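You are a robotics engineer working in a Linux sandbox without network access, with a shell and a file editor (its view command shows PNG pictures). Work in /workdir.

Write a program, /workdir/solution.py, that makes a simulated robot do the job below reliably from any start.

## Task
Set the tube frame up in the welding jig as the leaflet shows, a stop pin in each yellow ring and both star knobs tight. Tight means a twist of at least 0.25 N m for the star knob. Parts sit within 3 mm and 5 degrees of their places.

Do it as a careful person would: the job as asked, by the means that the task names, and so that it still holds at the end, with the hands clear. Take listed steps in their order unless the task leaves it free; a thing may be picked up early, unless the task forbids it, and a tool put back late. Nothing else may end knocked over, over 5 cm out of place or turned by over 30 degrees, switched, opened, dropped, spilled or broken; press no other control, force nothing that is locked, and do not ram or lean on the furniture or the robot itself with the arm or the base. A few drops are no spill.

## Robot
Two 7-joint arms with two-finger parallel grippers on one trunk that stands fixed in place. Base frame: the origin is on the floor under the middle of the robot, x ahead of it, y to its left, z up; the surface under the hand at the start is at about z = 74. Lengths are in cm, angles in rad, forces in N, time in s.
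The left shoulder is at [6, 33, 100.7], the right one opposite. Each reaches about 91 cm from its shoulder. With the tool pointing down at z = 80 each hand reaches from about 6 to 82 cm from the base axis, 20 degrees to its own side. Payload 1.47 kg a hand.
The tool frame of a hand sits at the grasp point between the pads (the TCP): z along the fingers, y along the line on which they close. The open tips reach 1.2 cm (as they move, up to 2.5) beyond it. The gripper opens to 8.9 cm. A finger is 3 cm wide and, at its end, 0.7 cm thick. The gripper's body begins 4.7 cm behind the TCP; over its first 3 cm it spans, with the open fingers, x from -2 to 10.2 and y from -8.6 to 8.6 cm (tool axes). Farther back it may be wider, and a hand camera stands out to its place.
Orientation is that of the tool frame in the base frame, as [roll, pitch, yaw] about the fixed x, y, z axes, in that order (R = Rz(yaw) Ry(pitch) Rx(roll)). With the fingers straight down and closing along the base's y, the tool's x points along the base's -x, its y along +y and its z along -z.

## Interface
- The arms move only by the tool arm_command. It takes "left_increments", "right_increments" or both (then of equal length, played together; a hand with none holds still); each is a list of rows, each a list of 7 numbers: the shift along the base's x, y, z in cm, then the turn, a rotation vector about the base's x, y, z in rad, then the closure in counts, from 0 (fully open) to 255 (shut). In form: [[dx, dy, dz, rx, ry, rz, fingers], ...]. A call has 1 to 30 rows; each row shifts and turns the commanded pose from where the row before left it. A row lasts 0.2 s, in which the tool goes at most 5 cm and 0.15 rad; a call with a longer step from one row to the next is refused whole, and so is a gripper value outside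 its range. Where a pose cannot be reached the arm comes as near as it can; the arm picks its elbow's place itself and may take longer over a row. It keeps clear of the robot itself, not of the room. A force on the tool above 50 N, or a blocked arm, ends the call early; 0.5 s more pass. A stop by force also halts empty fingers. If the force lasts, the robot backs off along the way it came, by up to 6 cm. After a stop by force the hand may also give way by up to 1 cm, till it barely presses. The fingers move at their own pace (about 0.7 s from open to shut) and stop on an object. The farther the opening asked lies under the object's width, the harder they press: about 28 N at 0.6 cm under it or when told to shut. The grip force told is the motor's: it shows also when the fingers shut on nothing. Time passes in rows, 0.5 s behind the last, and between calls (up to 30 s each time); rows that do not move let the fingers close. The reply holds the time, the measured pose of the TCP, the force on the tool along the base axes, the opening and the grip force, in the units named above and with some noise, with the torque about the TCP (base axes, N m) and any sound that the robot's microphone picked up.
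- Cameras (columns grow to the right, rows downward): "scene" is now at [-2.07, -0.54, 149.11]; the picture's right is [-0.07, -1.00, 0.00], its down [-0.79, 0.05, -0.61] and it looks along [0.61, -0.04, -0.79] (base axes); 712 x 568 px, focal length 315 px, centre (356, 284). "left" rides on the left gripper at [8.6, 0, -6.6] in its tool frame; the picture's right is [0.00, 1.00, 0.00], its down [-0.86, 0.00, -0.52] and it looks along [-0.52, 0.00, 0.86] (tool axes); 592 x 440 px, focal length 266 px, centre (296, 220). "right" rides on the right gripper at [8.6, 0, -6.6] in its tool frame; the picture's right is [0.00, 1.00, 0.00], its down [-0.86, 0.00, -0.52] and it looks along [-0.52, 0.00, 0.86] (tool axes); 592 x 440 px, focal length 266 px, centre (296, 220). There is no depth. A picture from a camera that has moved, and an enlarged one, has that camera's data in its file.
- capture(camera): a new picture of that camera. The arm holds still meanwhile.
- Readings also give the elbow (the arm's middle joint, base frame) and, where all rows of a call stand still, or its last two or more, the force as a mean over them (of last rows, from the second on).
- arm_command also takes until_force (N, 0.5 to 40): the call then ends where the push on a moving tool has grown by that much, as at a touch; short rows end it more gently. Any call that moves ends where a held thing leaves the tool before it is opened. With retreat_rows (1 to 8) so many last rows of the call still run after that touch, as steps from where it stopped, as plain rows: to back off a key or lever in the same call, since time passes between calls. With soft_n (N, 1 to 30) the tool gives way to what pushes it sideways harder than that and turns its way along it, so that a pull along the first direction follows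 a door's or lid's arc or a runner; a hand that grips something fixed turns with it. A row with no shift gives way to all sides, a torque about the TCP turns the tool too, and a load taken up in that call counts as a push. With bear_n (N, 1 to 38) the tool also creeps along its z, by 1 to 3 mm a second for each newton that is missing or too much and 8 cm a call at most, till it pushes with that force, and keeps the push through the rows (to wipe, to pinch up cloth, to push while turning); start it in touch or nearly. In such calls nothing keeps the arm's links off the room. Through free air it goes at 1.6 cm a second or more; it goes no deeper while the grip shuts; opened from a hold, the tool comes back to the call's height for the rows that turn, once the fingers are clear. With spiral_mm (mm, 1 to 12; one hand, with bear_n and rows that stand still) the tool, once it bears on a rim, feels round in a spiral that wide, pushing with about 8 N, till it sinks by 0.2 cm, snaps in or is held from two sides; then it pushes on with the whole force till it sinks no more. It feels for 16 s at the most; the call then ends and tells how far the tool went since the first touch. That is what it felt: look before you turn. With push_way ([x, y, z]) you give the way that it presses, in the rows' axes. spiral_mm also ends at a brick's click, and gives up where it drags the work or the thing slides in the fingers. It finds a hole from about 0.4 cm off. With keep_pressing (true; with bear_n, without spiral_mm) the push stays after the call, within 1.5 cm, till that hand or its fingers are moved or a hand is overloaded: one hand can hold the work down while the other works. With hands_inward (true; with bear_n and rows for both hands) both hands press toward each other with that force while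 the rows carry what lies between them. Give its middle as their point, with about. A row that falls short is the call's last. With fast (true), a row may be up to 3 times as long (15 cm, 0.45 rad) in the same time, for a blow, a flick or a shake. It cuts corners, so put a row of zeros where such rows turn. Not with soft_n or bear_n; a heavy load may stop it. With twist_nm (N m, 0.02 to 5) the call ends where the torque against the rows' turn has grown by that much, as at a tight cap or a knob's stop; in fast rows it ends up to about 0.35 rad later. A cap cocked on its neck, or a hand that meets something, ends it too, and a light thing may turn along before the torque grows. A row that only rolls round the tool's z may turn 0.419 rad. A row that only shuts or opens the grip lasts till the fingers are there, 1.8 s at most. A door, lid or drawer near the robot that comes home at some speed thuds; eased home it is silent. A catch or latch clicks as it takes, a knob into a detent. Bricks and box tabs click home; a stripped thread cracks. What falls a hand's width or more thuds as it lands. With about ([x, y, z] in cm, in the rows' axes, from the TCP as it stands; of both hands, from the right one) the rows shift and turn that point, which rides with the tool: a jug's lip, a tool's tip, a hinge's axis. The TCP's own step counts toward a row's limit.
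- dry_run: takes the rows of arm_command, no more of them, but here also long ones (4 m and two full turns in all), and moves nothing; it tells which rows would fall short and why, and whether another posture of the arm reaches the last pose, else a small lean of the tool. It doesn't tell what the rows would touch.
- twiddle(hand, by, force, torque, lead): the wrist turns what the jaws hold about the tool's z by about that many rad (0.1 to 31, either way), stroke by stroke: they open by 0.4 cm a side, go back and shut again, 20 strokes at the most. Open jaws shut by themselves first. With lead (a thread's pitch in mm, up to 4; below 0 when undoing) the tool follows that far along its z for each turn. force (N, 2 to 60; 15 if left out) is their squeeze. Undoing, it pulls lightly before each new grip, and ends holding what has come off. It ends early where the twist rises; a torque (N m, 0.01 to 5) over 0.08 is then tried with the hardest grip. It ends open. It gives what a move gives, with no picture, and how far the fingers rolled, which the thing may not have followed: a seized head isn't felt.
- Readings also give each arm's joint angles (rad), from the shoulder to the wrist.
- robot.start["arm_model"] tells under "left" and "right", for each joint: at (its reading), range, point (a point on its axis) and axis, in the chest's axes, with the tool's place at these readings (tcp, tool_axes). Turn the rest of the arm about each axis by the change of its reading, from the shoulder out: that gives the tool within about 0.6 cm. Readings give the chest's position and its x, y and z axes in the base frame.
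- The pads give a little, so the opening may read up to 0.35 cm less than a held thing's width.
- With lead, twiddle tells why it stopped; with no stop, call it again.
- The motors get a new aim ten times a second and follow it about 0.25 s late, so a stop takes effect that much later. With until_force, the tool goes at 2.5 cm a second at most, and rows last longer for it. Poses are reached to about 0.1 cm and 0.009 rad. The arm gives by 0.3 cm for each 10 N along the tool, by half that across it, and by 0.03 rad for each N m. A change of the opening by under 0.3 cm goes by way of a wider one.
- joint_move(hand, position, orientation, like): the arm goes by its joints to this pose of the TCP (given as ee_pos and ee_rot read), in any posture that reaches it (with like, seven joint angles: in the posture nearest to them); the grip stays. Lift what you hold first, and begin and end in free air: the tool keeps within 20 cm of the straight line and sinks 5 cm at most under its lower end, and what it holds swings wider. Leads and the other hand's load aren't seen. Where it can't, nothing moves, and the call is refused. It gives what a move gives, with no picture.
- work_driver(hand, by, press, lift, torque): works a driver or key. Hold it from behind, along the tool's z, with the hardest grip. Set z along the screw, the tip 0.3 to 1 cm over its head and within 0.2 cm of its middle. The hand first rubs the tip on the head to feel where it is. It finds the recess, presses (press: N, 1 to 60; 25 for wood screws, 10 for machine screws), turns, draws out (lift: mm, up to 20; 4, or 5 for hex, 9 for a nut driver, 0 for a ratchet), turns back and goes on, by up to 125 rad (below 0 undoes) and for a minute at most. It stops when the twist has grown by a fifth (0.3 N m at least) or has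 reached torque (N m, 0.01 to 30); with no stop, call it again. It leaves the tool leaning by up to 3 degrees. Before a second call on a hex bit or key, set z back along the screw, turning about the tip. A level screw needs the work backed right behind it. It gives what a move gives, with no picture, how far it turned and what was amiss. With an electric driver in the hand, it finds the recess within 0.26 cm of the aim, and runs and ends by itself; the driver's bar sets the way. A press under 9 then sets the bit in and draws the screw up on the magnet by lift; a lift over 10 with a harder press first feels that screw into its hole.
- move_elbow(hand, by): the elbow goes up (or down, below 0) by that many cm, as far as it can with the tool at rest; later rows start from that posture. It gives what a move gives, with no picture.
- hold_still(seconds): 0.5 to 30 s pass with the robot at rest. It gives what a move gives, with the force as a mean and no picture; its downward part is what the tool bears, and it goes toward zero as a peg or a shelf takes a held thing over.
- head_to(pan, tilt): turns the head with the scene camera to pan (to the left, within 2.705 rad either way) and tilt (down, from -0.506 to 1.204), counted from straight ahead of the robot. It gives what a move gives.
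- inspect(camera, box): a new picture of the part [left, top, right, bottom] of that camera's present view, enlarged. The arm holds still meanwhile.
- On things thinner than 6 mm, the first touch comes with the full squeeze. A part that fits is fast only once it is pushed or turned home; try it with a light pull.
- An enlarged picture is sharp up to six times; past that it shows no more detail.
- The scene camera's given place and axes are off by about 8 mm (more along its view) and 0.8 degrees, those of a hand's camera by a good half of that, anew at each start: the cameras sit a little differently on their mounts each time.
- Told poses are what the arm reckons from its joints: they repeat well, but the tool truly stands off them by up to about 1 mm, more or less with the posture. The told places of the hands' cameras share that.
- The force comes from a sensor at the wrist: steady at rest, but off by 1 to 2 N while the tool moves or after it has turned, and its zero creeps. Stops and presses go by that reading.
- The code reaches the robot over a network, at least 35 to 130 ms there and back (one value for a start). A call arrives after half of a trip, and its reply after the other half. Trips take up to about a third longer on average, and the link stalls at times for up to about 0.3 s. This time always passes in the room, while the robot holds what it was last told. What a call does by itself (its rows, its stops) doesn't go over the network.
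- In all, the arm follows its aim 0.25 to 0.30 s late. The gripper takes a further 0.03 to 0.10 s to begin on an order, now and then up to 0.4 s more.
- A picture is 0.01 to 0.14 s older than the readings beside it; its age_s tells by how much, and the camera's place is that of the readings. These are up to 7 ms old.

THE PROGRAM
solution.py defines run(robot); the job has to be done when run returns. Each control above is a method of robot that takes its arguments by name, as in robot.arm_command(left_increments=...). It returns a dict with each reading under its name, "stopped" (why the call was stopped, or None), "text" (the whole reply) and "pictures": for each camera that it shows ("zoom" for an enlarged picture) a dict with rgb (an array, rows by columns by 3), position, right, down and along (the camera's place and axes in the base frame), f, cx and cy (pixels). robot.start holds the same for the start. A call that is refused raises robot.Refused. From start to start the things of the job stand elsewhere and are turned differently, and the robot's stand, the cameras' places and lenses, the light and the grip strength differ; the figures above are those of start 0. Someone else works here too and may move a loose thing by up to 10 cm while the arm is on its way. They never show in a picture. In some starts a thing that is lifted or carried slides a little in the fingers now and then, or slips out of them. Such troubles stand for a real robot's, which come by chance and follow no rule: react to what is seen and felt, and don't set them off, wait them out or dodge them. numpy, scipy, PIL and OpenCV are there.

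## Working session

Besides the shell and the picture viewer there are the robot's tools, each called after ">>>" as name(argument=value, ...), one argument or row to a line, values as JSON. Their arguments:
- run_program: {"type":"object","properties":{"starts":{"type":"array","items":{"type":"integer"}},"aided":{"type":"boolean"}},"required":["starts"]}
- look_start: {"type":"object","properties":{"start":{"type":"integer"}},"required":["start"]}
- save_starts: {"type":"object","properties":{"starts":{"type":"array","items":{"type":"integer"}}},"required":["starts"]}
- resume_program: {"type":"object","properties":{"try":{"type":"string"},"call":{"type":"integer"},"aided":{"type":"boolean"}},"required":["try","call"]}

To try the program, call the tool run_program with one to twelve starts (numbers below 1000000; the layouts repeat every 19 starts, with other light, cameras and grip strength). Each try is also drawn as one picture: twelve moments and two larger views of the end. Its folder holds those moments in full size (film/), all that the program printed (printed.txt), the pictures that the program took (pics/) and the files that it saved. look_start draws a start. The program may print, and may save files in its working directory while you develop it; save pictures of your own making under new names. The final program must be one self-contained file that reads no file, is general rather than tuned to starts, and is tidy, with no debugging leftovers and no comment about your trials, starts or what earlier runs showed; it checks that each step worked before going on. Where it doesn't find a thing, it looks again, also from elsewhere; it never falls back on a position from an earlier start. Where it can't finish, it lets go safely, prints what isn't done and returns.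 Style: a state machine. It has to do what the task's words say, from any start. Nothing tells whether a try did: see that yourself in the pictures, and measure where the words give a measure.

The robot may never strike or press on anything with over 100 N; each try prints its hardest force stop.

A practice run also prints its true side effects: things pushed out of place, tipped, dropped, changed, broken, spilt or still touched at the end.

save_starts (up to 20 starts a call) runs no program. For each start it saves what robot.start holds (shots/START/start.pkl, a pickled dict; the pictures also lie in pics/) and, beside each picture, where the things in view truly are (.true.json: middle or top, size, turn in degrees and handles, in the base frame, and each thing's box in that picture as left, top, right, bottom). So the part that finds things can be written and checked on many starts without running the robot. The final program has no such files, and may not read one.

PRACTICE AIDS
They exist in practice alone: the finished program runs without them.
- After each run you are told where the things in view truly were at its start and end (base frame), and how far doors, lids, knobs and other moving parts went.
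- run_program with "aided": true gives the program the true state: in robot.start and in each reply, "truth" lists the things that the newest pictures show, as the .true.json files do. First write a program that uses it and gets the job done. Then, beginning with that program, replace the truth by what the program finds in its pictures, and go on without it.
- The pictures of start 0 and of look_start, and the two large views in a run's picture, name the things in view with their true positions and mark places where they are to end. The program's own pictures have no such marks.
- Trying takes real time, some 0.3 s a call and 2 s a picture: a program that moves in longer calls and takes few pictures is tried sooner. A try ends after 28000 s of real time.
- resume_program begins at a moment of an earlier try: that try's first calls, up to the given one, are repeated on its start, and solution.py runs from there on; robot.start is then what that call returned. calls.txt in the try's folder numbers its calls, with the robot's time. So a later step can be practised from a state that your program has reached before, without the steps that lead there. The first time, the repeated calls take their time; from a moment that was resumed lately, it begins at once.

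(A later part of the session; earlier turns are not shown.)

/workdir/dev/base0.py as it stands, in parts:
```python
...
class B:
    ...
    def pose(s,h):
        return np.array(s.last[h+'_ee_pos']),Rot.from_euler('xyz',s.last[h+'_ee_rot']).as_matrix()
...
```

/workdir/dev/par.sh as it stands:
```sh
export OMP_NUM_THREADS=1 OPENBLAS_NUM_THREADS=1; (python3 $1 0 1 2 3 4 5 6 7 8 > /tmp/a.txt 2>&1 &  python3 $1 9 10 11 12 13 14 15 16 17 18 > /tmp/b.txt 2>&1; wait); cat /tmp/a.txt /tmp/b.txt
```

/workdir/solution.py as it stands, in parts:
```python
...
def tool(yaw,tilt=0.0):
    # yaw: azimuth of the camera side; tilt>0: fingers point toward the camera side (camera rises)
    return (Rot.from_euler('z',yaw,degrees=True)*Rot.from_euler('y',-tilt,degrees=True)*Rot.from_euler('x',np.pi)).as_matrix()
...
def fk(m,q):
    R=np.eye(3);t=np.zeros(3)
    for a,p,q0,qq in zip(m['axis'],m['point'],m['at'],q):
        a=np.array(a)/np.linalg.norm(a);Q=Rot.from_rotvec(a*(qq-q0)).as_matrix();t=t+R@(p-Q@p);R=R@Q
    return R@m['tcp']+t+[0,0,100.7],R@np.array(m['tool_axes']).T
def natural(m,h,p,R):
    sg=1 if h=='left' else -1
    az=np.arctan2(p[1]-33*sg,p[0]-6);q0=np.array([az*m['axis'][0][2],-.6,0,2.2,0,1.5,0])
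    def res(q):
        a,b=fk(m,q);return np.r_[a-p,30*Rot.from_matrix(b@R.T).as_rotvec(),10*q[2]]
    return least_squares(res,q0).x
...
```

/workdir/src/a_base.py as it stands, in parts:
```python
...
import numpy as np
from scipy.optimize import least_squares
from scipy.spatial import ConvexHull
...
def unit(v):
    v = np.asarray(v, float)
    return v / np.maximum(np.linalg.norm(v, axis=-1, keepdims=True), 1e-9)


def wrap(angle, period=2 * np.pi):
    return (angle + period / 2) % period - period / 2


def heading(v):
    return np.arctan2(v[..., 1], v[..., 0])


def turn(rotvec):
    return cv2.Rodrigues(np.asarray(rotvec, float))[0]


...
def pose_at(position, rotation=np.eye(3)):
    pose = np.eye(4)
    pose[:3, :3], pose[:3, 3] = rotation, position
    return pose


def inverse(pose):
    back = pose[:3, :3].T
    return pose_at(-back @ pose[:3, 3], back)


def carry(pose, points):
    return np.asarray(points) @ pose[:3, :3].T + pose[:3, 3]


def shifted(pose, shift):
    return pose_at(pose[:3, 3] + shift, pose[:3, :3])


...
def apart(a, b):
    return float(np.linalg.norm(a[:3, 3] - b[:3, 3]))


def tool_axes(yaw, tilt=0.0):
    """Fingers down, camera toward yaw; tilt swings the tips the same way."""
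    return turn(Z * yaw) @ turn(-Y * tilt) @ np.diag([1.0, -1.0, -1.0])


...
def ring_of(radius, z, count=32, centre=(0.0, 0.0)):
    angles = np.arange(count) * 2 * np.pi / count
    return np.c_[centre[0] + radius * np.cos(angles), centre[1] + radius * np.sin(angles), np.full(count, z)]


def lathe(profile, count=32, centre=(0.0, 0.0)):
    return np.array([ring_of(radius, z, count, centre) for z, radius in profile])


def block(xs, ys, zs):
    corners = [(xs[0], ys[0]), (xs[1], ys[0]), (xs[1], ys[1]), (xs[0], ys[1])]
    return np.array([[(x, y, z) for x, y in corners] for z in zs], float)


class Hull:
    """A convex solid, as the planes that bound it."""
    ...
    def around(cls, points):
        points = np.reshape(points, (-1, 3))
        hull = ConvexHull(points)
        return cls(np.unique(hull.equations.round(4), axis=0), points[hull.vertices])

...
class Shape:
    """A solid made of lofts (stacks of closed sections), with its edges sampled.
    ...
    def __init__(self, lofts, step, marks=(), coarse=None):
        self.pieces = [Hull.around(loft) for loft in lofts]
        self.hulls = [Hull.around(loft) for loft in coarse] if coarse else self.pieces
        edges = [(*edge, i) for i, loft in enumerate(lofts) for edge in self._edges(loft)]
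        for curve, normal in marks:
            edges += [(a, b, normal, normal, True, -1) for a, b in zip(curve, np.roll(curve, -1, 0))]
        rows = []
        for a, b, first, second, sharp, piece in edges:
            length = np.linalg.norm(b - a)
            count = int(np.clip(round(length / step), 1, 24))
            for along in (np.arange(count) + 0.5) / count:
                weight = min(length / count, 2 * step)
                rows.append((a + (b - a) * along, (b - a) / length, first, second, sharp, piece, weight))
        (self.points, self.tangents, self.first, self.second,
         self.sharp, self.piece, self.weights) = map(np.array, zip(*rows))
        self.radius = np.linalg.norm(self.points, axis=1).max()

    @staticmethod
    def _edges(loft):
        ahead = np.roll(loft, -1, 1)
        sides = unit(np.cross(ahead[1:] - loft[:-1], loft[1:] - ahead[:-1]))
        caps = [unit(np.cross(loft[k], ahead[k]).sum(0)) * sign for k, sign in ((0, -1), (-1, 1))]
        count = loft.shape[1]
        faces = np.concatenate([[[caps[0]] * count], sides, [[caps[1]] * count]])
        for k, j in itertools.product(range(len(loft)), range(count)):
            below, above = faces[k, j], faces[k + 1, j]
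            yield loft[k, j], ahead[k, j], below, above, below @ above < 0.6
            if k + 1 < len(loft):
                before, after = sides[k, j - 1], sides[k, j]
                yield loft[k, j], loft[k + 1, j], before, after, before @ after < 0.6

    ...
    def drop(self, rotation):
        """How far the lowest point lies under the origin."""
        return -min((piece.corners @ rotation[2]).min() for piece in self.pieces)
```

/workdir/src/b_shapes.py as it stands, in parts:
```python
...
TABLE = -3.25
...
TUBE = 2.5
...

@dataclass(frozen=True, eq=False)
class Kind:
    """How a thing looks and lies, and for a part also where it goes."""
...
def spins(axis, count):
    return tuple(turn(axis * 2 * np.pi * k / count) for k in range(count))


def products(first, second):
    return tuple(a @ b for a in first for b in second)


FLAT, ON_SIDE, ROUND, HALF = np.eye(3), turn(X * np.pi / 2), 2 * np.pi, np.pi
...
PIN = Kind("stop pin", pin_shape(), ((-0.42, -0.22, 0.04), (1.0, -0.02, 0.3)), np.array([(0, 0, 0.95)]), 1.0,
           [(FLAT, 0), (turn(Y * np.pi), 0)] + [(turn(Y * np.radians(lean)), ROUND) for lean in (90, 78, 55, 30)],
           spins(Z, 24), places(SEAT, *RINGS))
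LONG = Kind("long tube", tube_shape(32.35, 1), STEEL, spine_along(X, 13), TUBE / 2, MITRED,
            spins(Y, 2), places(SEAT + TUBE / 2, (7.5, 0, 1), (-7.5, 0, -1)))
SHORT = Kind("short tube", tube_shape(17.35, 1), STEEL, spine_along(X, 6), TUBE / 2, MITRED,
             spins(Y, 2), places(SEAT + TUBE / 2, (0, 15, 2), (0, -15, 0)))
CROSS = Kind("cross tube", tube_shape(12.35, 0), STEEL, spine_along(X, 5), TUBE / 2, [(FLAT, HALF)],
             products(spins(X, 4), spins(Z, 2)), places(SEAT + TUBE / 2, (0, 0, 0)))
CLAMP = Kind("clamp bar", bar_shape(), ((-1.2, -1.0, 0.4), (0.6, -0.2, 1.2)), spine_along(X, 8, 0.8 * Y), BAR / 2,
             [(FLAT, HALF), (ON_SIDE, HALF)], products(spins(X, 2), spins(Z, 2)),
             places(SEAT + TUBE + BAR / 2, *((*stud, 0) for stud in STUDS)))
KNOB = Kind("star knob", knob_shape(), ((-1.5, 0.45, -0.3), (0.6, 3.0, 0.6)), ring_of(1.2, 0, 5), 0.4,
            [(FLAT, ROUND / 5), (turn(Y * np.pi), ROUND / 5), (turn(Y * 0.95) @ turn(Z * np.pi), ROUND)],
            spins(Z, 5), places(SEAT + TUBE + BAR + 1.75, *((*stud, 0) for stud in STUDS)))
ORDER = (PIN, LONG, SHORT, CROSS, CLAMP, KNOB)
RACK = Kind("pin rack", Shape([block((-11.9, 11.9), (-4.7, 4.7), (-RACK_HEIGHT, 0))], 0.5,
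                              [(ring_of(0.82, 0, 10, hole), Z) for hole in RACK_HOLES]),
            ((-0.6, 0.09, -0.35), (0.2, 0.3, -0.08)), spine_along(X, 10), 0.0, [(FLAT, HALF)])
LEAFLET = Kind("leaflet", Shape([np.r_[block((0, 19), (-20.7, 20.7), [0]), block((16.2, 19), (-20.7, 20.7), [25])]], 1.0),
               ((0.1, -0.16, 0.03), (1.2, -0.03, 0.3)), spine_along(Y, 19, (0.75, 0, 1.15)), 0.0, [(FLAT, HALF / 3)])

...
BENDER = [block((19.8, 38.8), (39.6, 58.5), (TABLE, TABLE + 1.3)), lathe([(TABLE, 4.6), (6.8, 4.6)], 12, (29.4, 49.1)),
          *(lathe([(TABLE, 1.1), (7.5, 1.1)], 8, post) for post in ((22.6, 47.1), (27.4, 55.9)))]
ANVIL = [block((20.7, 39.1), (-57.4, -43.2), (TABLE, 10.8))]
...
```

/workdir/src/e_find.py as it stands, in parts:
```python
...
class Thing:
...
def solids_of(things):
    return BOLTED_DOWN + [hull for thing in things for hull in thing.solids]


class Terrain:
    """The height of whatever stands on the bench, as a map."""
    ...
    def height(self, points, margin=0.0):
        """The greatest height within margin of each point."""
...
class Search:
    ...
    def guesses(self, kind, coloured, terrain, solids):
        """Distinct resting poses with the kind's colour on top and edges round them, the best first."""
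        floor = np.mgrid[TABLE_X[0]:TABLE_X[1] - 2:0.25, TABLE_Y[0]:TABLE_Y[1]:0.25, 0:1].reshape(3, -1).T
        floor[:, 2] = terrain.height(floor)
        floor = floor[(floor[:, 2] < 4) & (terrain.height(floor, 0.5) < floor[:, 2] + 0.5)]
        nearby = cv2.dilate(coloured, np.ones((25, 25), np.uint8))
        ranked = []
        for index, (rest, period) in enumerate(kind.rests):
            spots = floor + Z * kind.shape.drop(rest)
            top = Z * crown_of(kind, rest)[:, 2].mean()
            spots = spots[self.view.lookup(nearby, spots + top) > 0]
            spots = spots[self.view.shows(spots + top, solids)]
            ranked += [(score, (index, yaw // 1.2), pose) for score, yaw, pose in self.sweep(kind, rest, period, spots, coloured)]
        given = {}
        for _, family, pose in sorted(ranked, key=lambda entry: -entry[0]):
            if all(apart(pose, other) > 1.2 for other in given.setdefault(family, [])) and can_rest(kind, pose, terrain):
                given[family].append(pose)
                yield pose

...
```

```bash
cd /workdir && python3 - <<'E'
s=open('src/b_shapes.py').read()
s=s.replace('''LEAFLET = Kind("leaflet", Shape([np.r_[block((0, 19), (-20.7, 20.7), [0]), block((16.2, 19), (-20.7, 20.7), [25])]], 1.0),
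''','''LEAFLET = Kind("leaflet", Shape([easel(20.7)], 1.0, coarse=[easel(21.2)]),
''')
s=s.replace('''@dataclass(frozen=True, eq=False)
class Kind:''','''def easel(half):
    return np.r_[block((0, 19), (-half, half), [0]), block((16.2, 19), (-half, half), [25])]


@dataclass(frozen=True, eq=False)
class Kind:''')
s=s.replace("lathe([(TABLE, 1.1), (7.5, 1.1)], 8, post)","lathe([(TABLE, 1.4), (7.7, 1.4)], 8, post)")
open('src/b_shapes.py','w').write(s)
s=open('src/e_find.py').read()
s=s.replace("TABLE_X[1] - 2:0.25","TABLE_X[1] - 5:0.25")
open('src/e_find.py','w').write(s)
E
cat > src/f_hand.py <<'E'

# --------------------------------------------------------------------------
# The hand, and the ways in which it can hold each part
# --------------------------------------------------------------------------

FULL_OPENING = 8.89
PAD = 1.6            # half a pad's width
WRIST_BACK = 24.7    # from the TCP back along the tool to the wrist's offset
WRIST_OFFSET = 7.6
ARM_LENGTH = 64.2    # from the shoulder to the wrist, nearly stretched
MAX_SPIN = 2.8
MAX_LEAN = 1.1


def finger_tip(opening):
    """How far the tips reach beyond the TCP."""
    return np.sqrt(5.5 ** 2 - (opening / 2 - 0.893) ** 2) - 3.004


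def along_edges(lofts, step):
    edges = [edge[:2] for loft in lofts for edge in Shape.edges(loft)]
    points = [np.linspace(a, b, int(np.linalg.norm(b - a) / step) + 2) for a, b in edges]
    return np.unique(np.concatenate(points).round(3), axis=0)


class HandModel:
    """The gripper at one opening, in the tool's frame."""

    def __init__(self, opening):
        half, tip = opening / 2, finger_tip(opening)
        pad = block((-PAD, PAD), (half, half + 0.7), (tip - 3.9, tip))
        backing = np.r_[block((-0.9, 0.9), (half, half + 1.35), (tip - 3.9, tip - 1.6)),
                        block((-0.9, 0.9), (half, half + 0.8), [tip - 1.0])]
        links = np.r_[block((-1.9, 1.9), (1.0, 5.8 + 0.65 * half), (-9.0, tip - 6.8)),
                      block((-1.7, 1.7), (half, half + 2.3), [tip - 3.9])]
        palm = np.r_[block((-3.8, 3.8), (-5.3, 5.3), (-13, -8)), block((-2.3, 3.2), (-5.3, 5.3), [-4.7])]
        plug = block((-5.7, -3), (-2.5, 2.5), (-12, -8))
        camera = block((7.2, 11.3), (-1.7, 1.7), (-11, -6))
        wrist = lathe([(-27, 5.5), (-12, 4.8)], 10)
        pads, backings, links = ([loft, loft * (-1, -1, 1)] for loft in (pad, backing, links))
        fingers = along_edges(pads + backings, 0.75)
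        self.fingers = fingers[fingers[:, 2] > tip - 3.3]
        self.body = np.r_[along_edges(links + [palm, plug, camera], 2.6), along_edges([wrist], 5.5)]
        self.jaws = [Hull.around(loft) for loft in pads + backings + links]
        self.bulk = [Hull.around(loft) for loft in (palm, plug, camera, wrist)]


@lru_cache(maxsize=None)
def hand_model(opening):
    return HandModel(opening)


@dataclass
class Grasps:
    """Tool poses in a part's frame, with what speaks against each."""

    poses: np.ndarray
    costs: np.ndarray
    width: float

    @classmethod
    def listed(cls, entries, width):
        """From (yaw, tilt, point of the part, its place across the pad, its depth behind the tips, cost)."""
        poses = [pose_at(point, tool_axes(yaw, tilt)) @ pose_at((-across, 0, depth - finger_tip(width)))
                 for yaw, tilt, point, across, depth, _ in entries]
        return cls(np.array(poses), np.array([entry[-1] for entry in entries]), width)

    @classmethod
    def for_round(cls, yaws, tilts, point, width):
        seats = [(0, 1.2), (0, 0.7), (0.45, 1.2), (-0.45, 1.2), (0.45, 0.7), (-0.45, 0.7), (0.9, 0.65), (-0.9, 0.65)]
        return cls.listed([(yaw, tilt, point, across, depth, abs(across) + 1.2 - depth)
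                           for yaw in yaws for tilt in np.radians(tilts) for across, depth in seats], width)

    @classmethod
    def for_long(cls, offsets, lows):
        """Across a tube or bar, with the pads' lowest corner so low under its middle."""
        return cls.listed([(yaw, tilt, offset * X, 0, (low - PAD * abs(np.sin(tilt))) / np.cos(tilt),
                            (offset / 4) ** 2 + 4 * (lows[0] - low))
                           for yaw in (0, np.pi) for tilt in np.radians([-30, -15, 0, 15, 25, 35, 45, 55])
                           for offset in offsets for low in lows], TUBE)


GRASPS = {
    PIN: Grasps.for_round([0], [*range(-135, 136, 15), 22, 37, 52, -52, 78, -78], 0.6 * Z, 2.4),
    LONG: Grasps.for_long([0, 2.5, -2.5, 5, -5, 8, -8], [0.9, 0.1]),
    SHORT: Grasps.for_long([0, 1.5, -1.5, 3, -3, 4.5, -4.5], [0.9, 0.1]),
    CROSS: Grasps.for_long([0, 1.7, 3.4, 4.3], [0.9, 0.1]),
    CLAMP: Grasps.for_long([0, 2, 4, 7], [0.36]),
    KNOB: Grasps.for_round([np.pi / 2, -np.pi / 2], [-45, -30, -15, 0, 15, 25, 35, 45, 55, 90, -90, 135, -135], 0 * Z, 4.3),
}


def placed_by(poses, points):
    return np.swapaxes(poses[:, :3, :3] @ points.T, 1, 2) + poses[:, None, :3, 3]


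def posture(tools, shoulder):
    """For tool poses: the way out from the shoulder, the tool's lean as a level vector, and its spin."""
    outward = unit((tools[..., :3, 3] - shoulder) * (1, 1, 0))
    side, ahead = tools[..., :3, 0], tools[..., :3, 2]
    level_side = side + ahead * side[..., 2:] / np.maximum(1 - ahead[..., 2:], 1e-6)
    lean = unit(ahead * (1, 1, 0)) * np.arccos(np.clip(-ahead[..., 2:], -1, 1))
    return outward, lean, wrap(heading(level_side) - heading(outward))


def wrist_of(tools, shoulder):
    ahead = tools[..., :3, 2]
    back = tools[..., :3, 3] - WRIST_BACK * ahead
    return back - WRIST_OFFSET * unit(np.cross(ahead, np.cross(Z, back - shoulder)))


def strain(tools, shoulder):
    """How awkward each tool pose is for the arm; infinite where it is out of reach."""
    outward, lean, spin = posture(tools, shoulder)
    forward, sideways = (lean * outward).sum(-1), np.cross(outward, lean)[..., 2]
    wrist = wrist_of(tools, shoulder) - shoulder
    stretch, out = np.linalg.norm(wrist, axis=-1), np.linalg.norm(wrist[..., :2], axis=-1)
    cost = (np.where(forward > 0, 1.6, 3.0) * forward ** 2 + 4 * sideways ** 2 + 0.1 * spin ** 2
            + (np.maximum(stretch - 60, 0) / 3) ** 2 + (np.maximum(30 - out, 0) / 8) ** 2)
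    possible = ((stretch < ARM_LENGTH) & (out > 15) & (abs(spin) < MAX_SPIN) & (np.hypot(forward, sideways) < MAX_LEAN)
                & (abs(tools[..., 2, 1]) < 0.45))
    return np.where(possible, cost + 8 * abs(tools[..., 2, 1]), np.inf)


def crowding(tools, opening, terrain, shoulder):
    """How near each tool pose brings the hand to other things; infinite where it touches."""
    hand = hand_model(opening)
    cost = np.zeros(len(tools))
    fingers = placed_by(tools, hand.fingers)
    for margin, price in ((0.125, np.inf), (0.25, 2.0), (0.5, 1.0), (1.0, 0.4)):
        cost += np.where((fingers[..., 2] < terrain.height(fingers, margin) + 0.2).any(1), price, 0)
    free = np.isfinite(cost)
    forearm = wrist_of(tools[free], shoulder)[:, None] + ring_of(3.5, -5.5, 6)
    body = np.concatenate([placed_by(tools[free], hand.body), forearm], 1)
    for margin, price in ((0.5, np.inf), (1.0, 1.0), (2.0, 0.3)):
        cost[free] += np.where((body[..., 2] < terrain.height(body, margin) + margin).any(1), price, 0)
    return cost
E
cat > src/g_plan.py <<'E'

# --------------------------------------------------------------------------
# Choosing what to move, and how
# --------------------------------------------------------------------------

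LET_GO = {PIN: 0.8, KNOB: 0.75}  # how far over its seat a part may be let go
OPENING_SLACKS = ((1.6, 0.0), (0.9, 0.5), (0.5, 1.5))  # wider than the part by, price


@dataclass
class Holds:
    """For each of a kind's grasps, the best way for one arm to take it at one pose."""

    costs: np.ndarray
    tools: np.ndarray
    openings: np.ndarray

    @classmethod
    def at(cls, kind, pose, terrain, arm):
        grasps = GRASPS[kind]
        alike = np.array([pose @ pose_at(0, symmetry) for symmetry in kind.symmetries])
        tools = alike[:, None] @ grasps.poses
        costs = np.repeat(arm.strain(tools)[None], len(OPENING_SLACKS), 0)
        within = np.isfinite(costs[0])
        for layer, (slack, price) in zip(costs, OPENING_SLACKS):
            crowded = crowding(tools[within], grasps.width + slack, terrain, arm.shoulder)
            layer[within] += price + crowded
            layer[~within] = np.inf
            within[within] = crowded > 0.5
        each = np.arange(len(grasps.costs))
        slack, symmetry = np.unravel_index(costs.reshape(-1, len(each)).argmin(0), costs.shape[:2])
        return cls(costs[slack, symmetry, each], tools[symmetry, each], grasps.width + np.array(OPENING_SLACKS)[slack, 0])


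@dataclass
class Move:
    """One part taken by one arm at the tool pose pick and let go at put."""

    cost: float = np.inf
    part: Thing = None
    arm: "Arm" = None
    pick: np.ndarray = None
    put: np.ndarray = None
    openings: tuple = ()
    final: bool = False

    @property
    def goal(self):
        return self.put @ inverse(self.pick) @ self.part.pose


def cheapest(moves):
    return min(moves, key=lambda move: move.cost, default=Move())


def levelled(kind, pose):
    """A pin's pose spun about its own axis so that its y is level."""
    if kind is not PIN:
        return pose
    axis = pose[:3, 2]
    lean = np.arccos(np.clip(axis[2], -1, 1))
    return pose_at(pose[:3, 3], turn(Z * heading(axis) * (np.sin(lean) > 0.01)) @ turn(Y * lean))


class Planner:
    """Plans for one arrangement of the things."""

    def __init__(self, things, arms):
        self.things, self.arms = things, arms
        self.terrains, self.known = {}, {}

    def terrain(self, without=None):
        if without not in self.terrains:
            self.terrains[without] = Terrain(solids_of(t for t in self.things if t is not without))
        return self.terrains[without]

    def holds(self, part, pose, arm):
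        without = part if apart(part.pose, pose) < 2 * part.kind.shape.radius + 3 else None
        key = part.kind, pose.tobytes(), arm, without
        if key not in self.known:
            self.known[key] = Holds.at(part.kind, levelled(part.kind, pose), self.terrain(without), arm)
        return self.known[key]

    def move(self, part, start, goal, final=False):
        moves = []
        for arm in self.arms:
            take, leave = self.holds(part, start, arm), self.holds(part, goal, arm)
            costs = GRASPS[part.kind].costs + take.costs + leave.costs
            best = costs.argmin()
            moves.append(Move(costs[best], part, arm, take.tools[best], leave.tools[best],
                              (take.openings[best], leave.openings[best]), final))
        return cheapest(moves)

    def lay_bys(self, kind):
        """Poses on free bench between the arms, where a part can be put down and taken afresh."""
        spots = np.mgrid[-31:-16:1.0, -40:41:1.0, TABLE:TABLE + 1].reshape(3, -1).T
        spots = spots[np.argsort(np.linalg.norm((spots - (-20, self.arms[0].midline, TABLE)) * (1.5, 1, 1), axis=1))]
        rotations = [FLAT] * (kind in (PIN, KNOB))
        if kind is not KNOB:
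            rotations += products(spins(Z, 8), [kind.rests[2][0] if kind is PIN else FLAT])
        for rotation in rotations:
            under = spots[:, None] + kind.shape.points[::7] @ rotation.T
            crowded = sum((self.terrain().height(under, margin) > TABLE).any(1) * price
                          for margin, price in ((1.0, 4), (2.0, 2), (4.0, 1)))
            if crowded.min() < 4:
                yield pose_at(spots[crowded.argmin()] + Z * kind.shape.drop(rotation), rotation)

    def toward(self, part, place):
        """The move that takes the part to its place, or to a lay-by from where one more does."""
        goal = shifted(place, Z * LET_GO.get(part.kind, 0))
        moves = [self.move(part, part.pose, goal, final=True)]
        if moves[0].cost > RELAY_PRICE + 2:
            for stop in self.stops(part.kind):
                first = self.move(part, part.pose, stop)
                moves.append(replace(first, cost=first.cost + RELAY_PRICE + self.move(part, stop, goal).cost))
        return cheapest(moves)

    def stops(self, kind):
        if kind not in self.known:
            self.known[kind] = list(self.lay_bys(kind))
        return self.known[kind]

    def next_move(self, parts, places):
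        """Share the parts out among the places, and begin with the easiest."""
        moves = [[self.toward(part, place) for place in places] for part in parts]
        pairs = linear_sum_assignment([[min(move.cost, 1e3) for move in row] for row in moves])
        return cheapest(moves[i][j] for i, j in zip(*pairs))


RELAY_PRICE = 3.5
E
sed -i 's/from scipy.optimize import least_squares/from scipy.optimize import least_squares, linear_sum_assignment/; s/self._edges(/self.edges(/; s/def _edges(/def edges(/' src/a_base.py
cat > dev/t_plan.py <<'E'
from lib import *
cv2.setNumThreads(1)
KN={k.name:k for k in ORDER+(RACK,LEAFLET)}
cal=pickle.load(open('data/cal.pkl','rb'))
class A:
    def __init__(s,n,pl): s.name=n;s.shoulder=carry(inverse(pl),[6,33 if n=='L' else -33,100.7]);s.midline=-pl[1,3]
    def strain(s,t): return strain(t,s.shoulder)
for s in map(int,sys.argv[1:]):
    th=[Thing(KN[n],P,su) for n,P,su in pickle.load(open(f'data/found{s}.pkl','rb'))]
    arms=[A(n,cal[s]['scene'][1]) for n in 'LR'];txt='%d:'%s;t0=time.time()
    for k in ORDER:
        parts=[t for t in th if t.kind is k];pls=list(k.places);txt+=' '+k.name[:5].upper()
        for _ in range(25):
            if not parts: break
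            m=Planner(th,arms).next_move(parts,pls)
            if not np.isfinite(m.cost): txt+=' !!STUCK'+str([(p.pose[:3,3].round(1).tolist(),p.pose[:3,2].round(2).tolist()) for p in parts]);break
            ln=lambda T:np.degrees(np.arccos(min(1,-T[2,2])))
            txt+=' %s%.0f%s'%(m.arm.name,m.cost,'' if m.final else '*')+('(%d>%d)'%(ln(m.pick)+.1,ln(m.put)+.1) if ln(m.pick)+ln(m.put)>1 else '')
            g=m.goal
            if m.final:
                i=int(np.argmin([apart(g,p) for p in pls]));g=pls.pop(i);parts.remove(m.part)
            m.part.pose=g
    print(txt,'%.0fs'%(time.time()-t0),flush=True)
E
bash dev/par.sh dev/t_find.py | grep -e '!' -e 'MISSED \[('; 
```

```text
8:  stop (13s) 0.70 0.63 0.60 0.59 0.58 0.58 0.56 0.55 0.54 0.53[!35,-25,-2 d51.6 T81/0] |0.39[-15,39,-1 d8.9 T74/90] 0.38 MISSED [] 24s
```

```bash
cd /workdir && bash dev/par.sh dev/t_plan.py
```

```text
0: STOP  R0 R0 L0 R0 L0 L1(15>15) L2(22>22) L3(15>15) L4(45>45) !!STUCK[([-10.1, 21.9, -2.1], [0.02, -1.0, -0.0])] LONG  R1 R1 SHORT R1 R1(15>15) CROSS R2(15>15) CLAMP L1 L1(15>15) STAR  L0 L0(15>15) 24s
1: STOP  L0 R0 R0 L0 L0 R1 L1(15>15) L2 L3(37>37) !!STUCK[([-19.8, 14.9, -1.3], [0.0, 0.0, -1.0])] LONG  R1 R1 SHORT R1 R1(15>15) CROSS !!STUCK[([27.6, -29.4, -2.0], [0.0, 0.0, 1.0])] CLAMP L0 L1(15>15) STAR  L0 L0(15>15) 23s
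2: STOP  R0 L0 R0 R0 R0 L0 L1(15>15) L1(15>15) R4(15>15) L6(31>0) LONG  R0 R1 SHORT R0 R0 CROSS R1 CLAMP L1(25>25) L1 STAR  L1(25>25) L3(35>35) 23s
3: STOP  R0 R0 L0 R0 L0 L1(22>22) R2(15>15) L2 R3 !!STUCK[([13.4, 32.8, -2.1], [0.98, 0.04, 0.18])] LONG  R1 R2(15>15) SHORT R0 R1(15>15) CROSS R1 CLAMP L0 L1(25>25) STAR  L0 L3(45>45) 24s
4: STOP  L0 R0 L0 L0 L0 L1(15>15) L1(15>15) L3 !!STUCK[([-4.2, 22.6, -2.0], [-0.07, 1.0, 0.07]), ([12.2, 23.3, -2.0], [0.16, 0.99, -0.02])] LONG  R1 R2 SHORT R1 R1(15>15) CROSS R2(15>15) CLAMP L0 L1(15>15) STAR  L0 L2(35>35) 23s
5: STOP  R0 R0 L0 L0 R0 L0 L1(15>15) L2 L3(37>37) !!STUCK[([-7.2, 22.6, -2.0], [-0.08, 0.99, 0.11])] LONG  R1 R2 SHORT R0 R1 CROSS R1 CLAMP L0 L2(15>15) STAR  L0 R3(25>25) 27s
6: STOP  R0 L0 R0 R0 L0 L0 R0 L1(15>15) R2(22>22) L3(37>37) LONG  R0 R3 SHORT R1 R1(15>15) CROSS R2 CLAMP L1(15>15) L2 STAR  L0(15>15) !!STUCK[([28.2, 25.5, -1.5], [0.0, 0.0, 1.0])] 19s
7: STOP  L0 L0 L0 L0 R0 R1 L1 L1(22>22) L2(15>15) !!STUCK[([5.0, 12.5, -0.1], [0.0, 0.0, 1.0])] LONG  R1(15>15) L1 SHORT R0 R1(15>15) CROSS !!STUCK[([18.7, -38.7, -2.0], [0.0, 0.0, 1.0])] CLAMP L0 L3(15>15) STAR  L0 L1(15>15) 28s
8: STOP  R0 L0 L0 L0 L1(15>15) L5(52>52) R9*(37>52) R0 !!STUCK[([1.9, 32.0, -0.4], [0.0, 0.0, 1.0]), ([8.4, 22.0, -2.1], [-0.13, -0.99, 0.09]), ([35.1, -25.3, -2.1], [-0.27, -0.95, 0.15])] LONG  R0 R1 SHORT R0 R0 CROSS R0 CLAMP L1(15>15) R2 STAR  L0(15>15) R2(15>15) 18s
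9: STOP  L0 L0 R0 R0 L1(15>15) L1(15>15) L2 L3 L3(37>37) L6(52>52) LONG  R1 R10(35>35) SHORT R0 !!STUCK[([4.3, -21.3, -2.0], [0.0, 0.0, 1.0])] CROSS R1 CLAMP R0 L1 STAR  L0(15>15) L0 27s
10: STOP  R0 L0 L0 R1 L1 L1(15>15) L3(37>37) !!STUCK[([-19.0, -1.7, -1.3], [0.0, 0.0, -1.0]), ([-10.0, 29.1, -0.4], [0.0, 0.0, 1.0]), ([-22.7, 12.3, -2.0], [0.98, 0.19, -0.02])] LONG  R0(15>15) R1 SHORT L1(15>15) R1(15>15) CROSS R0 CLAMP L0 L1 STAR  L0(15>15) L0(15>15) 23s
11: STOP  R0 L0 R0 R0 R0 L1 L1(15>15) R2 !!STUCK[([15.5, 17.5, -2.1], [1.0, 0.0, -0.01]), ([12.5, 35.7, -2.1], [0.71, 0.68, 0.19])] LONG  R0 R1(15>15) SHORT R0 R1 CROSS R0 CLAMP L0 L1(15>15) STAR  L0 L1(15>15) 22s
12: STOP  L0 R0 R0 R0 L0 L0 L1(15>15) L1(15>15) R1 R2 LONG  R1 R0 SHORT R0 R1(15>15) CROSS R11*(45>45) R1 CLAMP L1(15>15) L1 STAR  L0 L2(25>25) 20s
13: STOP  L0 R0 L0 R0 L0 R0 L1(22>22) L1(15>15) R2 L2 LONG  R1 R0(15>15) SHORT L0 R0 CROSS R1 CLAMP L1 L1 STAR  L0(15>15) L2(25>25) 17s
14: STOP  R0 L0 L0 L0 R0 L0 L1(15>15) L1(15>15) L2(15>15) L3(37>37) LONG  R1 R1(15>15) SHORT R0 R1(15>15) CROSS R1 CLAMP L0 L1(15>15) STAR  L0(15>15) L4(45>45) 15s
15: STOP  R0 L0 R0 L0 L0 L1(15>15) L1(15>15) L1(22>22) L1 L11*(2>60) R0 LONG  R1 R3(15>15) SHORT R0 R4(35>35) CROSS R2 CLAMP L0 L1(15>15) STAR  L0(15>15) L1(15>15) 24s
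16: STOP  R0 L0 L0 R0 L0 L0 R0 R0 L1(15>15) L2(37>37) LONG  R1(15>15) R2 SHORT R0 R2(15>15) CROSS R2 CLAMP L1(15>15) L4 STAR  L0 L0(15>15) 17s
17: STOP  R0 R0 L0 R0 L0 R0 R2 L2 L2(30>30) L3 LONG  R4 R0(15>15) SHORT R1(15>15) R1 CROSS R2 CLAMP L0 L1(15>15) STAR  L0 L0(15>15) 23s
18: STOP  R0 L0 L0 R0 L0 L2(22>22) L2 L2(15>15) L4(45>45) L8*(19>60) R0 LONG  R1(15>15) R1 SHORT R0 R1(15>15) CROSS R2 CLAMP L1(15>15) L2 STAR  L0 L0(15>15) 21s
```

```bash
cd /workdir && python3 - <<'E'
s=open('src/f_hand.py').read()
s=s.replace('''        seats = [(0, 1.2), (0, 0.7), (0.45, 1.2), (-0.45, 1.2), (0.45, 0.7), (-0.45, 0.7), (0.9, 0.65), (-0.9, 0.65)]
        return cls.listed([(yaw, tilt, point, across, depth, abs(across) + 1.2 - depth)
                           for yaw in yaws for tilt in np.radians(tilts) for across, depth in seats], width)''','''        seats = [(0, 1.1), (0, 0.7), (0, 0.35), (0.45, 1.1), (-0.45, 1.1), (0.45, 0.7), (-0.45, 0.7), (0.8, 0.5), (-0.8, 0.5)]
        return cls.listed([(yaw, tilt, point, across, depth, abs(across) + 2 * (1.1 - depth) ** 2 + 4 * abs(np.sin(2 * yaw)))
                           for yaw in np.radians(yaws) for tilt in np.radians(tilts) for across, depth in seats], width)''')
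s=s.replace("Grasps.for_round([np.pi / 2, -np.pi / 2], [-45, -30, -15, 0, 15, 25, 35, 45, 55, 90, -90, 135, -135]","Grasps.for_round([90, -90, 78, -78, 102, -102], [-45, -15, 0, 15, 25, 35, 45, 55, 62, 90, -90, 135, -135]")
s=s.replace("[0, 2.5, -2.5, 5, -5, 8, -8], [0.9, 0.1]","[0, 2.5, -2.5, 5, -5, 7.5, -7.5, 9.7, -9.7], [0.9, 0.3, -0.25]").replace("[0.9, 0.1]","[0.9, 0.3, -0.25]")
open('src/f_hand.py','w').write(s)
s=open('src/g_plan.py').read()
a=s.index('    def toward(');b=s.index('    def stops(')
s=s[:a]+'''    def toward(self, part, start, place, relays=2):
        """The first of the moves that take the part to its place, with the cost of them all."""
        moves = [self.move(part, start, shifted(place, Z * LET_GO.get(part.kind, 0)), final=True)]
        if relays and moves[0].cost > RELAY_PRICE + 1:
            for stop in self.stops(part.kind):
                first = self.move(part, start, stop)
                if first.cost + RELAY_PRICE < cheapest(moves).cost:
                    onward = self.toward(part, stop, place, relays - 1)
                    moves.append(replace(first, cost=first.cost + RELAY_PRICE + onward.cost))
        return cheapest(moves)

'''+s[b:]
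s=s.replace("self.toward(part, place) for","self.toward(part, part.pose, place) for")
open('src/g_plan.py','w').write(s)
s=open('dev/t_plan.py').read()
s=s.replace("            txt+=' %s%.0f%s'","            if m.cost>3.5: txt+=' %s%.0f%s'")
open('dev/t_plan.py','w').write(s)
E
bash dev/par.sh dev/t_plan.py
```

```text
0: STOP  R16* R9*(38>52) LONG  SHORT CROSS CLAMP STAR  38s
1: STOP  !!STUCK[([-19.8, 14.9, -1.3], [0.0, 0.0, -1.0])] LONG  SHORT CROSS !!STUCK[([27.6, -29.4, -2.0], [0.0, 0.0, 1.0])] CLAMP STAR  34s
2: STOP  R4(15>15) L6(31>0) LONG  SHORT CROSS CLAMP STAR  38s
3: STOP  L14*(10>0) R9*(38>52) LONG  SHORT CROSS CLAMP STAR  42s
4: STOP  L16*(4>0) R9*(60>30) !!STUCK[([12.2, 23.3, -2.0], [0.16, 0.99, -0.02])] LONG  SHORT CROSS CLAMP STAR  36s
5: STOP  L18*(6>0) R9*(38>52) LONG  SHORT CROSS CLAMP STAR  36s
6: STOP  LONG  SHORT CROSS CLAMP STAR  L11(55>55) 22s
7: STOP  LONG  SHORT CROSS !!STUCK[([18.7, -38.7, -2.0], [0.0, 0.0, 1.0])] CLAMP STAR  32s
8: STOP  L4(37>37) R9*(29>60) L18*(5>0) R9*(30>60) !!STUCK[([35.1, -25.3, -2.1], [-0.27, -0.95, 0.15])] LONG  SHORT CROSS CLAMP STAR  27s
9: STOP  L6(52>52) LONG  R10(25>25) SHORT !!STUCK[([4.3, -21.3, -2.0], [0.0, 0.0, 1.0])] CROSS CLAMP STAR  36s
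10: STOP  R13*(1>0) L9*(30>60) !!STUCK[([-19.0, -1.7, -1.3], [0.0, 0.0, -1.0])] LONG  SHORT CROSS CLAMP STAR  44s
11: STOP  L13*(10>0) R9*(38>52) L16*(29>30) R9*(38>52) LONG  SHORT CROSS CLAMP STAR  42s
12: STOP  LONG  SHORT CROSS R11*(45>45) CLAMP STAR  32s
13: STOP  LONG  SHORT CROSS CLAMP STAR  25s
14: STOP  LONG  SHORT CROSS CLAMP STAR  L4(45>45) 23s
15: STOP  L9*(10>52) LONG  SHORT R4(35>35) CROSS CLAMP STAR  33s
16: STOP  LONG  SHORT CROSS CLAMP L4 STAR  24s
17: STOP  LONG  R4 SHORT CROSS CLAMP STAR  29s
18: STOP  L7*(19>60) LONG  SHORT CROSS CLAMP STAR  29s
```

```bash
cd /workdir && cp solution.py dev/collect.py && cat > dev/t.py <<'E'
import pickle,numpy as np
np.set_printoptions(precision=3,suppress=True)
exec(open('dev/collect.py').read())
st=pickle.load(open('shots/0/start.pkl','rb'))
print({k:(v if k not in('pictures','arm_model','text') else '...') for k,v in st.items()})
print({k:v for k,v in st['pictures']['left'].items() if k!='rgb'})
for h,sg in(('left',1),('right',-1)):
    m=st['arm_model'][h];print(m['range'])
    for p in([27,42*sg,123],[42,33*sg,102]): 
        q=natural(m,h,np.array(p,float),tool(0));print(h,p,q,fk(m,q)[0])
for s in (0,15):
  L=pickle.load(open(f'data/survey{s}.pkl','rb'));L.pop()
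  for l in L[11:]:
    if l[1] is None or l[1][0]==0: print(l[0],l[3][l[0]+'_ee_pos'],l[3][l[0]+'_elbow'],np.round(l[3][l[0]+'_joint angles'],1),l[3]['clock'])
print([pickle.load(open(f'shots/{s}/start.pkl','rb'))['head pan, tilt'] for s in range(19)])
E
python3 dev/t.py; grep -i -A3 'twiddle\|fingers rolled' runs/008_start0/printed.txt | cut -c1-400 | head -30
```

```text
{'stopped': None, 'text': '...', 'clock': 0.0, 'left_ee_pos': [41.86, 19.81, 103.07], 'left_ee_rot': [-3.141, -0.002, -3.14], 'left_ft_force': [0.0, 0.0, 0.0], 'left_torque': [0.0, 0.0, 0.0], 'left_width': 8.88, 'left_gripper_force': 0.0, 'left_joint angles': [1.646, -0.716, -0.97, 2.147, -0.574, 1.471, -2.264], 'left_elbow': [11.6, 49.61, 124.8], 'right_ee_pos': [37.64, -10.83, 109.29], 'right_ee_rot': [3.141, 0.002, -3.141], 'right_ft_force': [0.0, 0.0, 0.0], 'right_torque': [0.0, 0.0, 0.0], 'right_width': 8.88, 'right_gripper_force': 0.1, 'right_joint angles': [0.951, -0.325, -0.279, 1.995, -0.089, 1.459, -2.445], 'right_elbow': [4.6, -37.51, 130.1], 'chest position': [0.0, -0.0, 100.7], 'chest axes': [[1.0, 0.0004, 0.0], [-0.0004, 1.0, 0.0], [0.0, 0.0, 1.0]], 'head pan, tilt': [-0.066, 0.909], 'pictures': '...', 'arm_model': '...'}
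{'position': array([ 33.18,  19.9 , 109.74]), 'right': array([-0.001,  1.   , -0.001]), 'down': array([0.856, 0.001, 0.517]), 'along': array([ 0.517, -0.001, -0.856]), 'f': 265.5, 'cx': 296.0, 'cy': 220.0, 'age_s': 0.107}
[[-3.05433, 3.05433], [-2.02458, 2.05949], [-3.05433, 3.05433], [-0.05236, 3.15905], [-3.05433, 3.05433], [-1.65806, 3.10669], [-3.05433, 3.05433]]
left [27, 42, 123] [-0.405 -0.643  0.     1.817 -0.     1.967 -0.405] [ 27.  42. 123.]
left [42, 33, 102] [ 0.    -0.401 -0.     2.281 -0.     1.262 -0.   ] [ 42.  33. 102.]
[[-3.05433, 3.05433], [-2.02458, 2.05949], [-3.05433, 3.05433], [-0.05236, 3.15905], [-3.05433, 3.05433], [-1.65806, 3.10669], [-3.05433, 3.05433]]
right [27, -42, 123] [-0.405 -0.643 -0.     1.817  0.     1.967 -0.405] [ 27. -42. 123.]
right [42, -33, 102] [-0.    -0.4    0.     2.281  0.     1.261 -0.   ] [ 42. -33. 102.]
left [56.66, -0.94, 97.92] [25.19, 27.99, 122.9] [ 0.1  0.6  0.7  1.3 -0.4  1.4  0.2] 10.9
left [56.63, -1.03, 98.18] [23.19, 25.61, 123.78] [ 0.3  0.5  0.4  1.3 -0.2  1.3  2. ] 14.4
left [56.76, -0.95, 98.04] [27.91, 30.4, 120.7] [-0.1  0.7  1.1  1.3 -0.6  1.4 -1.6] 21.4
left [56.69, -0.97, 88.93] [26.88, 28.28, 121.38] [ 0.1  0.7  0.7  1.5 -0.5  1.1  0.3] 24.9
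left [56.63, -1.05, 89.99] [17.2, 25.02, 127.08] [ 0.7  0.3 -0.2  2.3 -0.4 -0.2  0.3] 28.3
left [38.01, 22.39, 100.05] [-2.3, 50.99, 122.9] [ 1.  -0.9 -0.5  2.7 -0.7  1.1  0.9] 31.5
left [60.0, 30.23, 99.9] [10.91, 39.8, 129.3] [ 1.5 -0.3 -1.4  2.1 -0.4  0.7  0.4] 34.3
left [78.04, 22.32, 99.93] [27.1, 39.0, 120.81] [ 2.7 -0.7 -2.2  1.4 -0.9  0.8  0.6] 36.1
right [56.73, -7.44, 98.06] [21.11, -30.99, 126.3] [-0.1  0.4  0.7  1.6 -0.3  1.2  0.2] 44.9
right [56.88, -7.4, 97.96] [23.81, -34.09, 124.57] [-0.3  0.5  1.   1.6 -0.5  1.3 -1.6] 49.2
right [56.9, -7.43, 98.08] [20.2, -28.92, 126.49] [ 0.2  0.4  0.4  1.6 -0.1  1.2  2. ] 56.2
right [56.87, -7.39, 88.96] [23.91, -31.71, 124.5] [-0.1  0.5  0.7  1.7 -0.4  1.   0.2] 59.7
right [56.91, -7.48, 90.1] [15.4, -27.01, 128.28] [ 0.7  0.2 -0.4  2.4 -0.4 -0.3  0.4] 62.1
right [42.02, -34.62, 99.92] [-8.31, -42.09, 125.21] [ 0.4 -0.8 -0.4  2.7 -0.4  0.8  0.3] 65.5
right [68.07, -34.72, 99.95] [16.5, -29.89, 128.4] [ 0.6  0.2 -0.7  1.9  0.3  0.6 -0.2] 67.7
left [56.55, 11.16, 97.99] [19.48, 31.83, 127.2] [-0.1  0.3  0.6  1.7 -0.2  1.2  0.1] 12.0
left [56.58, 11.21, 97.96] [18.72, 30.41, 127.51] [ 0.   0.3  0.4  1.7 -0.1  1.2  2. ] 15.6
left [56.53, 11.15, 97.96] [20.9, 34.6, 126.4] [-0.4  0.4  1.   1.7 -0.4  1.2 -1.7] 22.7
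left [56.54, 11.17, 88.96] [21.9, 32.0, 125.89] [-0.1  0.4  0.6  1.8 -0.3  1.   0.2] 26.3
left [56.57, 11.13, 89.95] [14.6, 28.41, 128.8] [ 0.6  0.2 -0.3  2.5 -0.2 -0.3  0.2] 28.8
left [38.1, 35.82, 100.06] [-12.1, 26.1, 123.29] [-0.3 -0.9  0.2  2.8  0.3  0.9 -0.3] 32.6
left [60.03, 43.78, 100.04] [11.19, 34.19, 129.99] [-0.4  0.   0.2  2.1  0.1  0.7 -0.3] 35.0
left [77.9, 35.94, 100.03] [23.99, 35.52, 124.3] [-0.2  0.5  0.2  1.5 -0.1  0.6  0. ] 37.8
right [54.95, 3.46, 98.08] [25.19, -27.01, 122.61] [ 0.1  0.6  0.8  1.3 -0.4  1.4  0.2] 46.2
right [54.93, 3.41, 97.94] [28.01, -29.51, 120.4] [-0.1  0.8  1.1  1.3 -0.7  1.5 -1.6] 49.8
right [54.9, 3.47, 98.02] [23.21, -25.0, 123.6] [ 0.3  0.5  0.5  1.3 -0.2  1.3  2.1] 56.9
right [54.93, 3.48, 89.12] [26.8, -27.71, 121.31] [ 0.1  0.7  0.8  1.5 -0.5  1.2  0.3] 60.6
right [54.86, 3.5, 90.0] [16.6, -24.31, 127.1] [ 0.8  0.3 -0.2  2.3 -0.4 -0.2  0.4] 64.2
right [44.33, -16.05, 97.67] [1.69, -42.49, 128.6] [ 0.9 -0.5 -0.5  2.6 -0.6  0.6  0.8] 67.3
right [67.99, -21.34, 99.97] [16.2, -26.09, 127.8] [ 0.9  0.3 -0.7  1.9  0.2  0.6  0.1] 70.7
[[-0.066, 0.909], [-0.066, 0.89], [-0.183, 0.963], [-0.152, 0.925], [0.113, 0.778], [-0.003, 0.906], [-0.058, 0.922], [0.061, 0.916], [-0.124, 0.899], [0.01, 0.979], [0.024, 0.922], [-0.099, 0.934], [-0.105, 0.888], [0.031, 0.927], [0.016, 0.897], [0.113, 0.904], [0.073, 0.927], [-0.082, 0.946], [0.028, 0.742]]
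   | clock: 160.9 | left_ee_pos: [61.63, 2.08, 84.64] | left_ee_rot: [-3.14, 0.009, 3.103] | left_ft_force: [0.3, -0.7, 0.4] | left_mean force: [0.28, -0.7, 0.21] | left_torque: [0.0, 0.03, 0.03] | left_width: 6.4 | left_gripper_force: 0.1 | fingers rolled: 18.5 | strokes: 7
   | ['right_joint angles', 'right_elbow', 'chest position', 'chest axes', 'head pan, tilt', 'fingers rolled', 'strokes', 'truth', 'pictures'] [0.143, 0.744, 0.51, 1.419, -0.389, 1.07, -2.456] 190.08756494522095
   | clock: 224.4 | left_ee_pos: [61.57, 2.13, 84.36] | left_ee_rot: [-3.138, 0.007, 2.751] | left_ft_force: [0.7, -0.8, 0.4] | left_mean force: [0.26, -0.79, 0.23] | left_torque: [-0.01, 0.07, 0.04] | left_width: 6.4 | left_gripper_force: 0.0 | fingers rolled: 16.057 | strokes: 6
   | ['right_joint angles', 'right_elbow', 'chest position', 'chest axes', 'head pan, tilt', 'fingers rolled', 'strokes', 'truth', 'pictures'] [0.047, 0.789, 0.651, 1.419, -0.503, 1.094, -2.751] 263.4038209915161
   | clock: 258.9 | left_ee_pos: [61.57, 2.13, 84.35] | left_ee_rot: [3.14, -0.007, 0.019] | left_ft_force: [0.5, -0.1, 0.5] | left_mean force: [0.4, -0.14, 0.59] | left_torque: [0.01, 0.08, 0.01] | left_width: 6.4 | left_gripper_force: 0.0 | fingers rolled: 3.595 | strokes: 4 | stopped: the twist at the wrist rose to the torque asked for
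   | ['right_joint angles', 'right_elbow', 'chest position', 'chest axes', 'head pan, tilt', 'fingers rolled', 'strokes', 'truth', 'pictures'] [0.497, 0.681, 0.014, 1.438, -0.012, 1.016, 0.534] 305.0529613494873
   | clock: 272.5 | left_ee_pos: [61.52, 2.12, 84.36] | left_ee_rot: [-3.14, -0.005, -0.498] | left_ft_force: [0.6, 0.0, 0.6] | left_mean force: [0.38, -0.13, 0.37] | left_torque: [0.01, 0.1, 0.01] | left_width: 6.6 | left_gripper_force: 0.0 | fingers rolled: 0.367 | strokes: 2 | stopped: the twist at the wrist rose to the torque asked for
   | ['right_joint angles', 'right_elbow', 'chest position', 'chest axes', 'head pan, tilt', 'fingers rolled', 'strokes', 'truth', 'pictures'] [0.426, 0.682, 0.112, 1.436, -0.086, 1.021, 0.059] 326.0263526439667
   | clock: 284.8 | left_ee_pos: [61.54, 2.11, 84.35] | left_ee_rot: [-3.138, -0.003, -0.569] | left_ft_force: [0.6, -0.1, 0.3] | left_mean force: [0.5, -0.12, 0.23] | left_torque: [0.01, 0.09, 0.0] | left_width: 6.4 | left_gripper_force: 0.1 | fingers rolled: 0.0 | strokes: 2 | stopped: the twist at the wrist rose to the torque asked for
   | ['right_joint angles', 'right_elbow', 'chest position', 'chest axes', 'head pan, tilt', 'fingers rolled', 'strokes', 'truth', 'pictures'] [0.415, 0.686, 0.126, 1.433, -0.096, 1.025, -0.007] 342.4477093219757
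left t 285.9 at [61.5   2.26 91.98] err [-0.01  0.09 -0.02] [-0.002  0.001 -0.   ] F [0.5, -0.2, -0.1] w 6.8 0.1 q [ 0.41  0.61  0.13  1.34 -0.08  1.2  -0.02]
345.5369915962219                                                                                                                                                                                                                                                                                                                                                                                               
```

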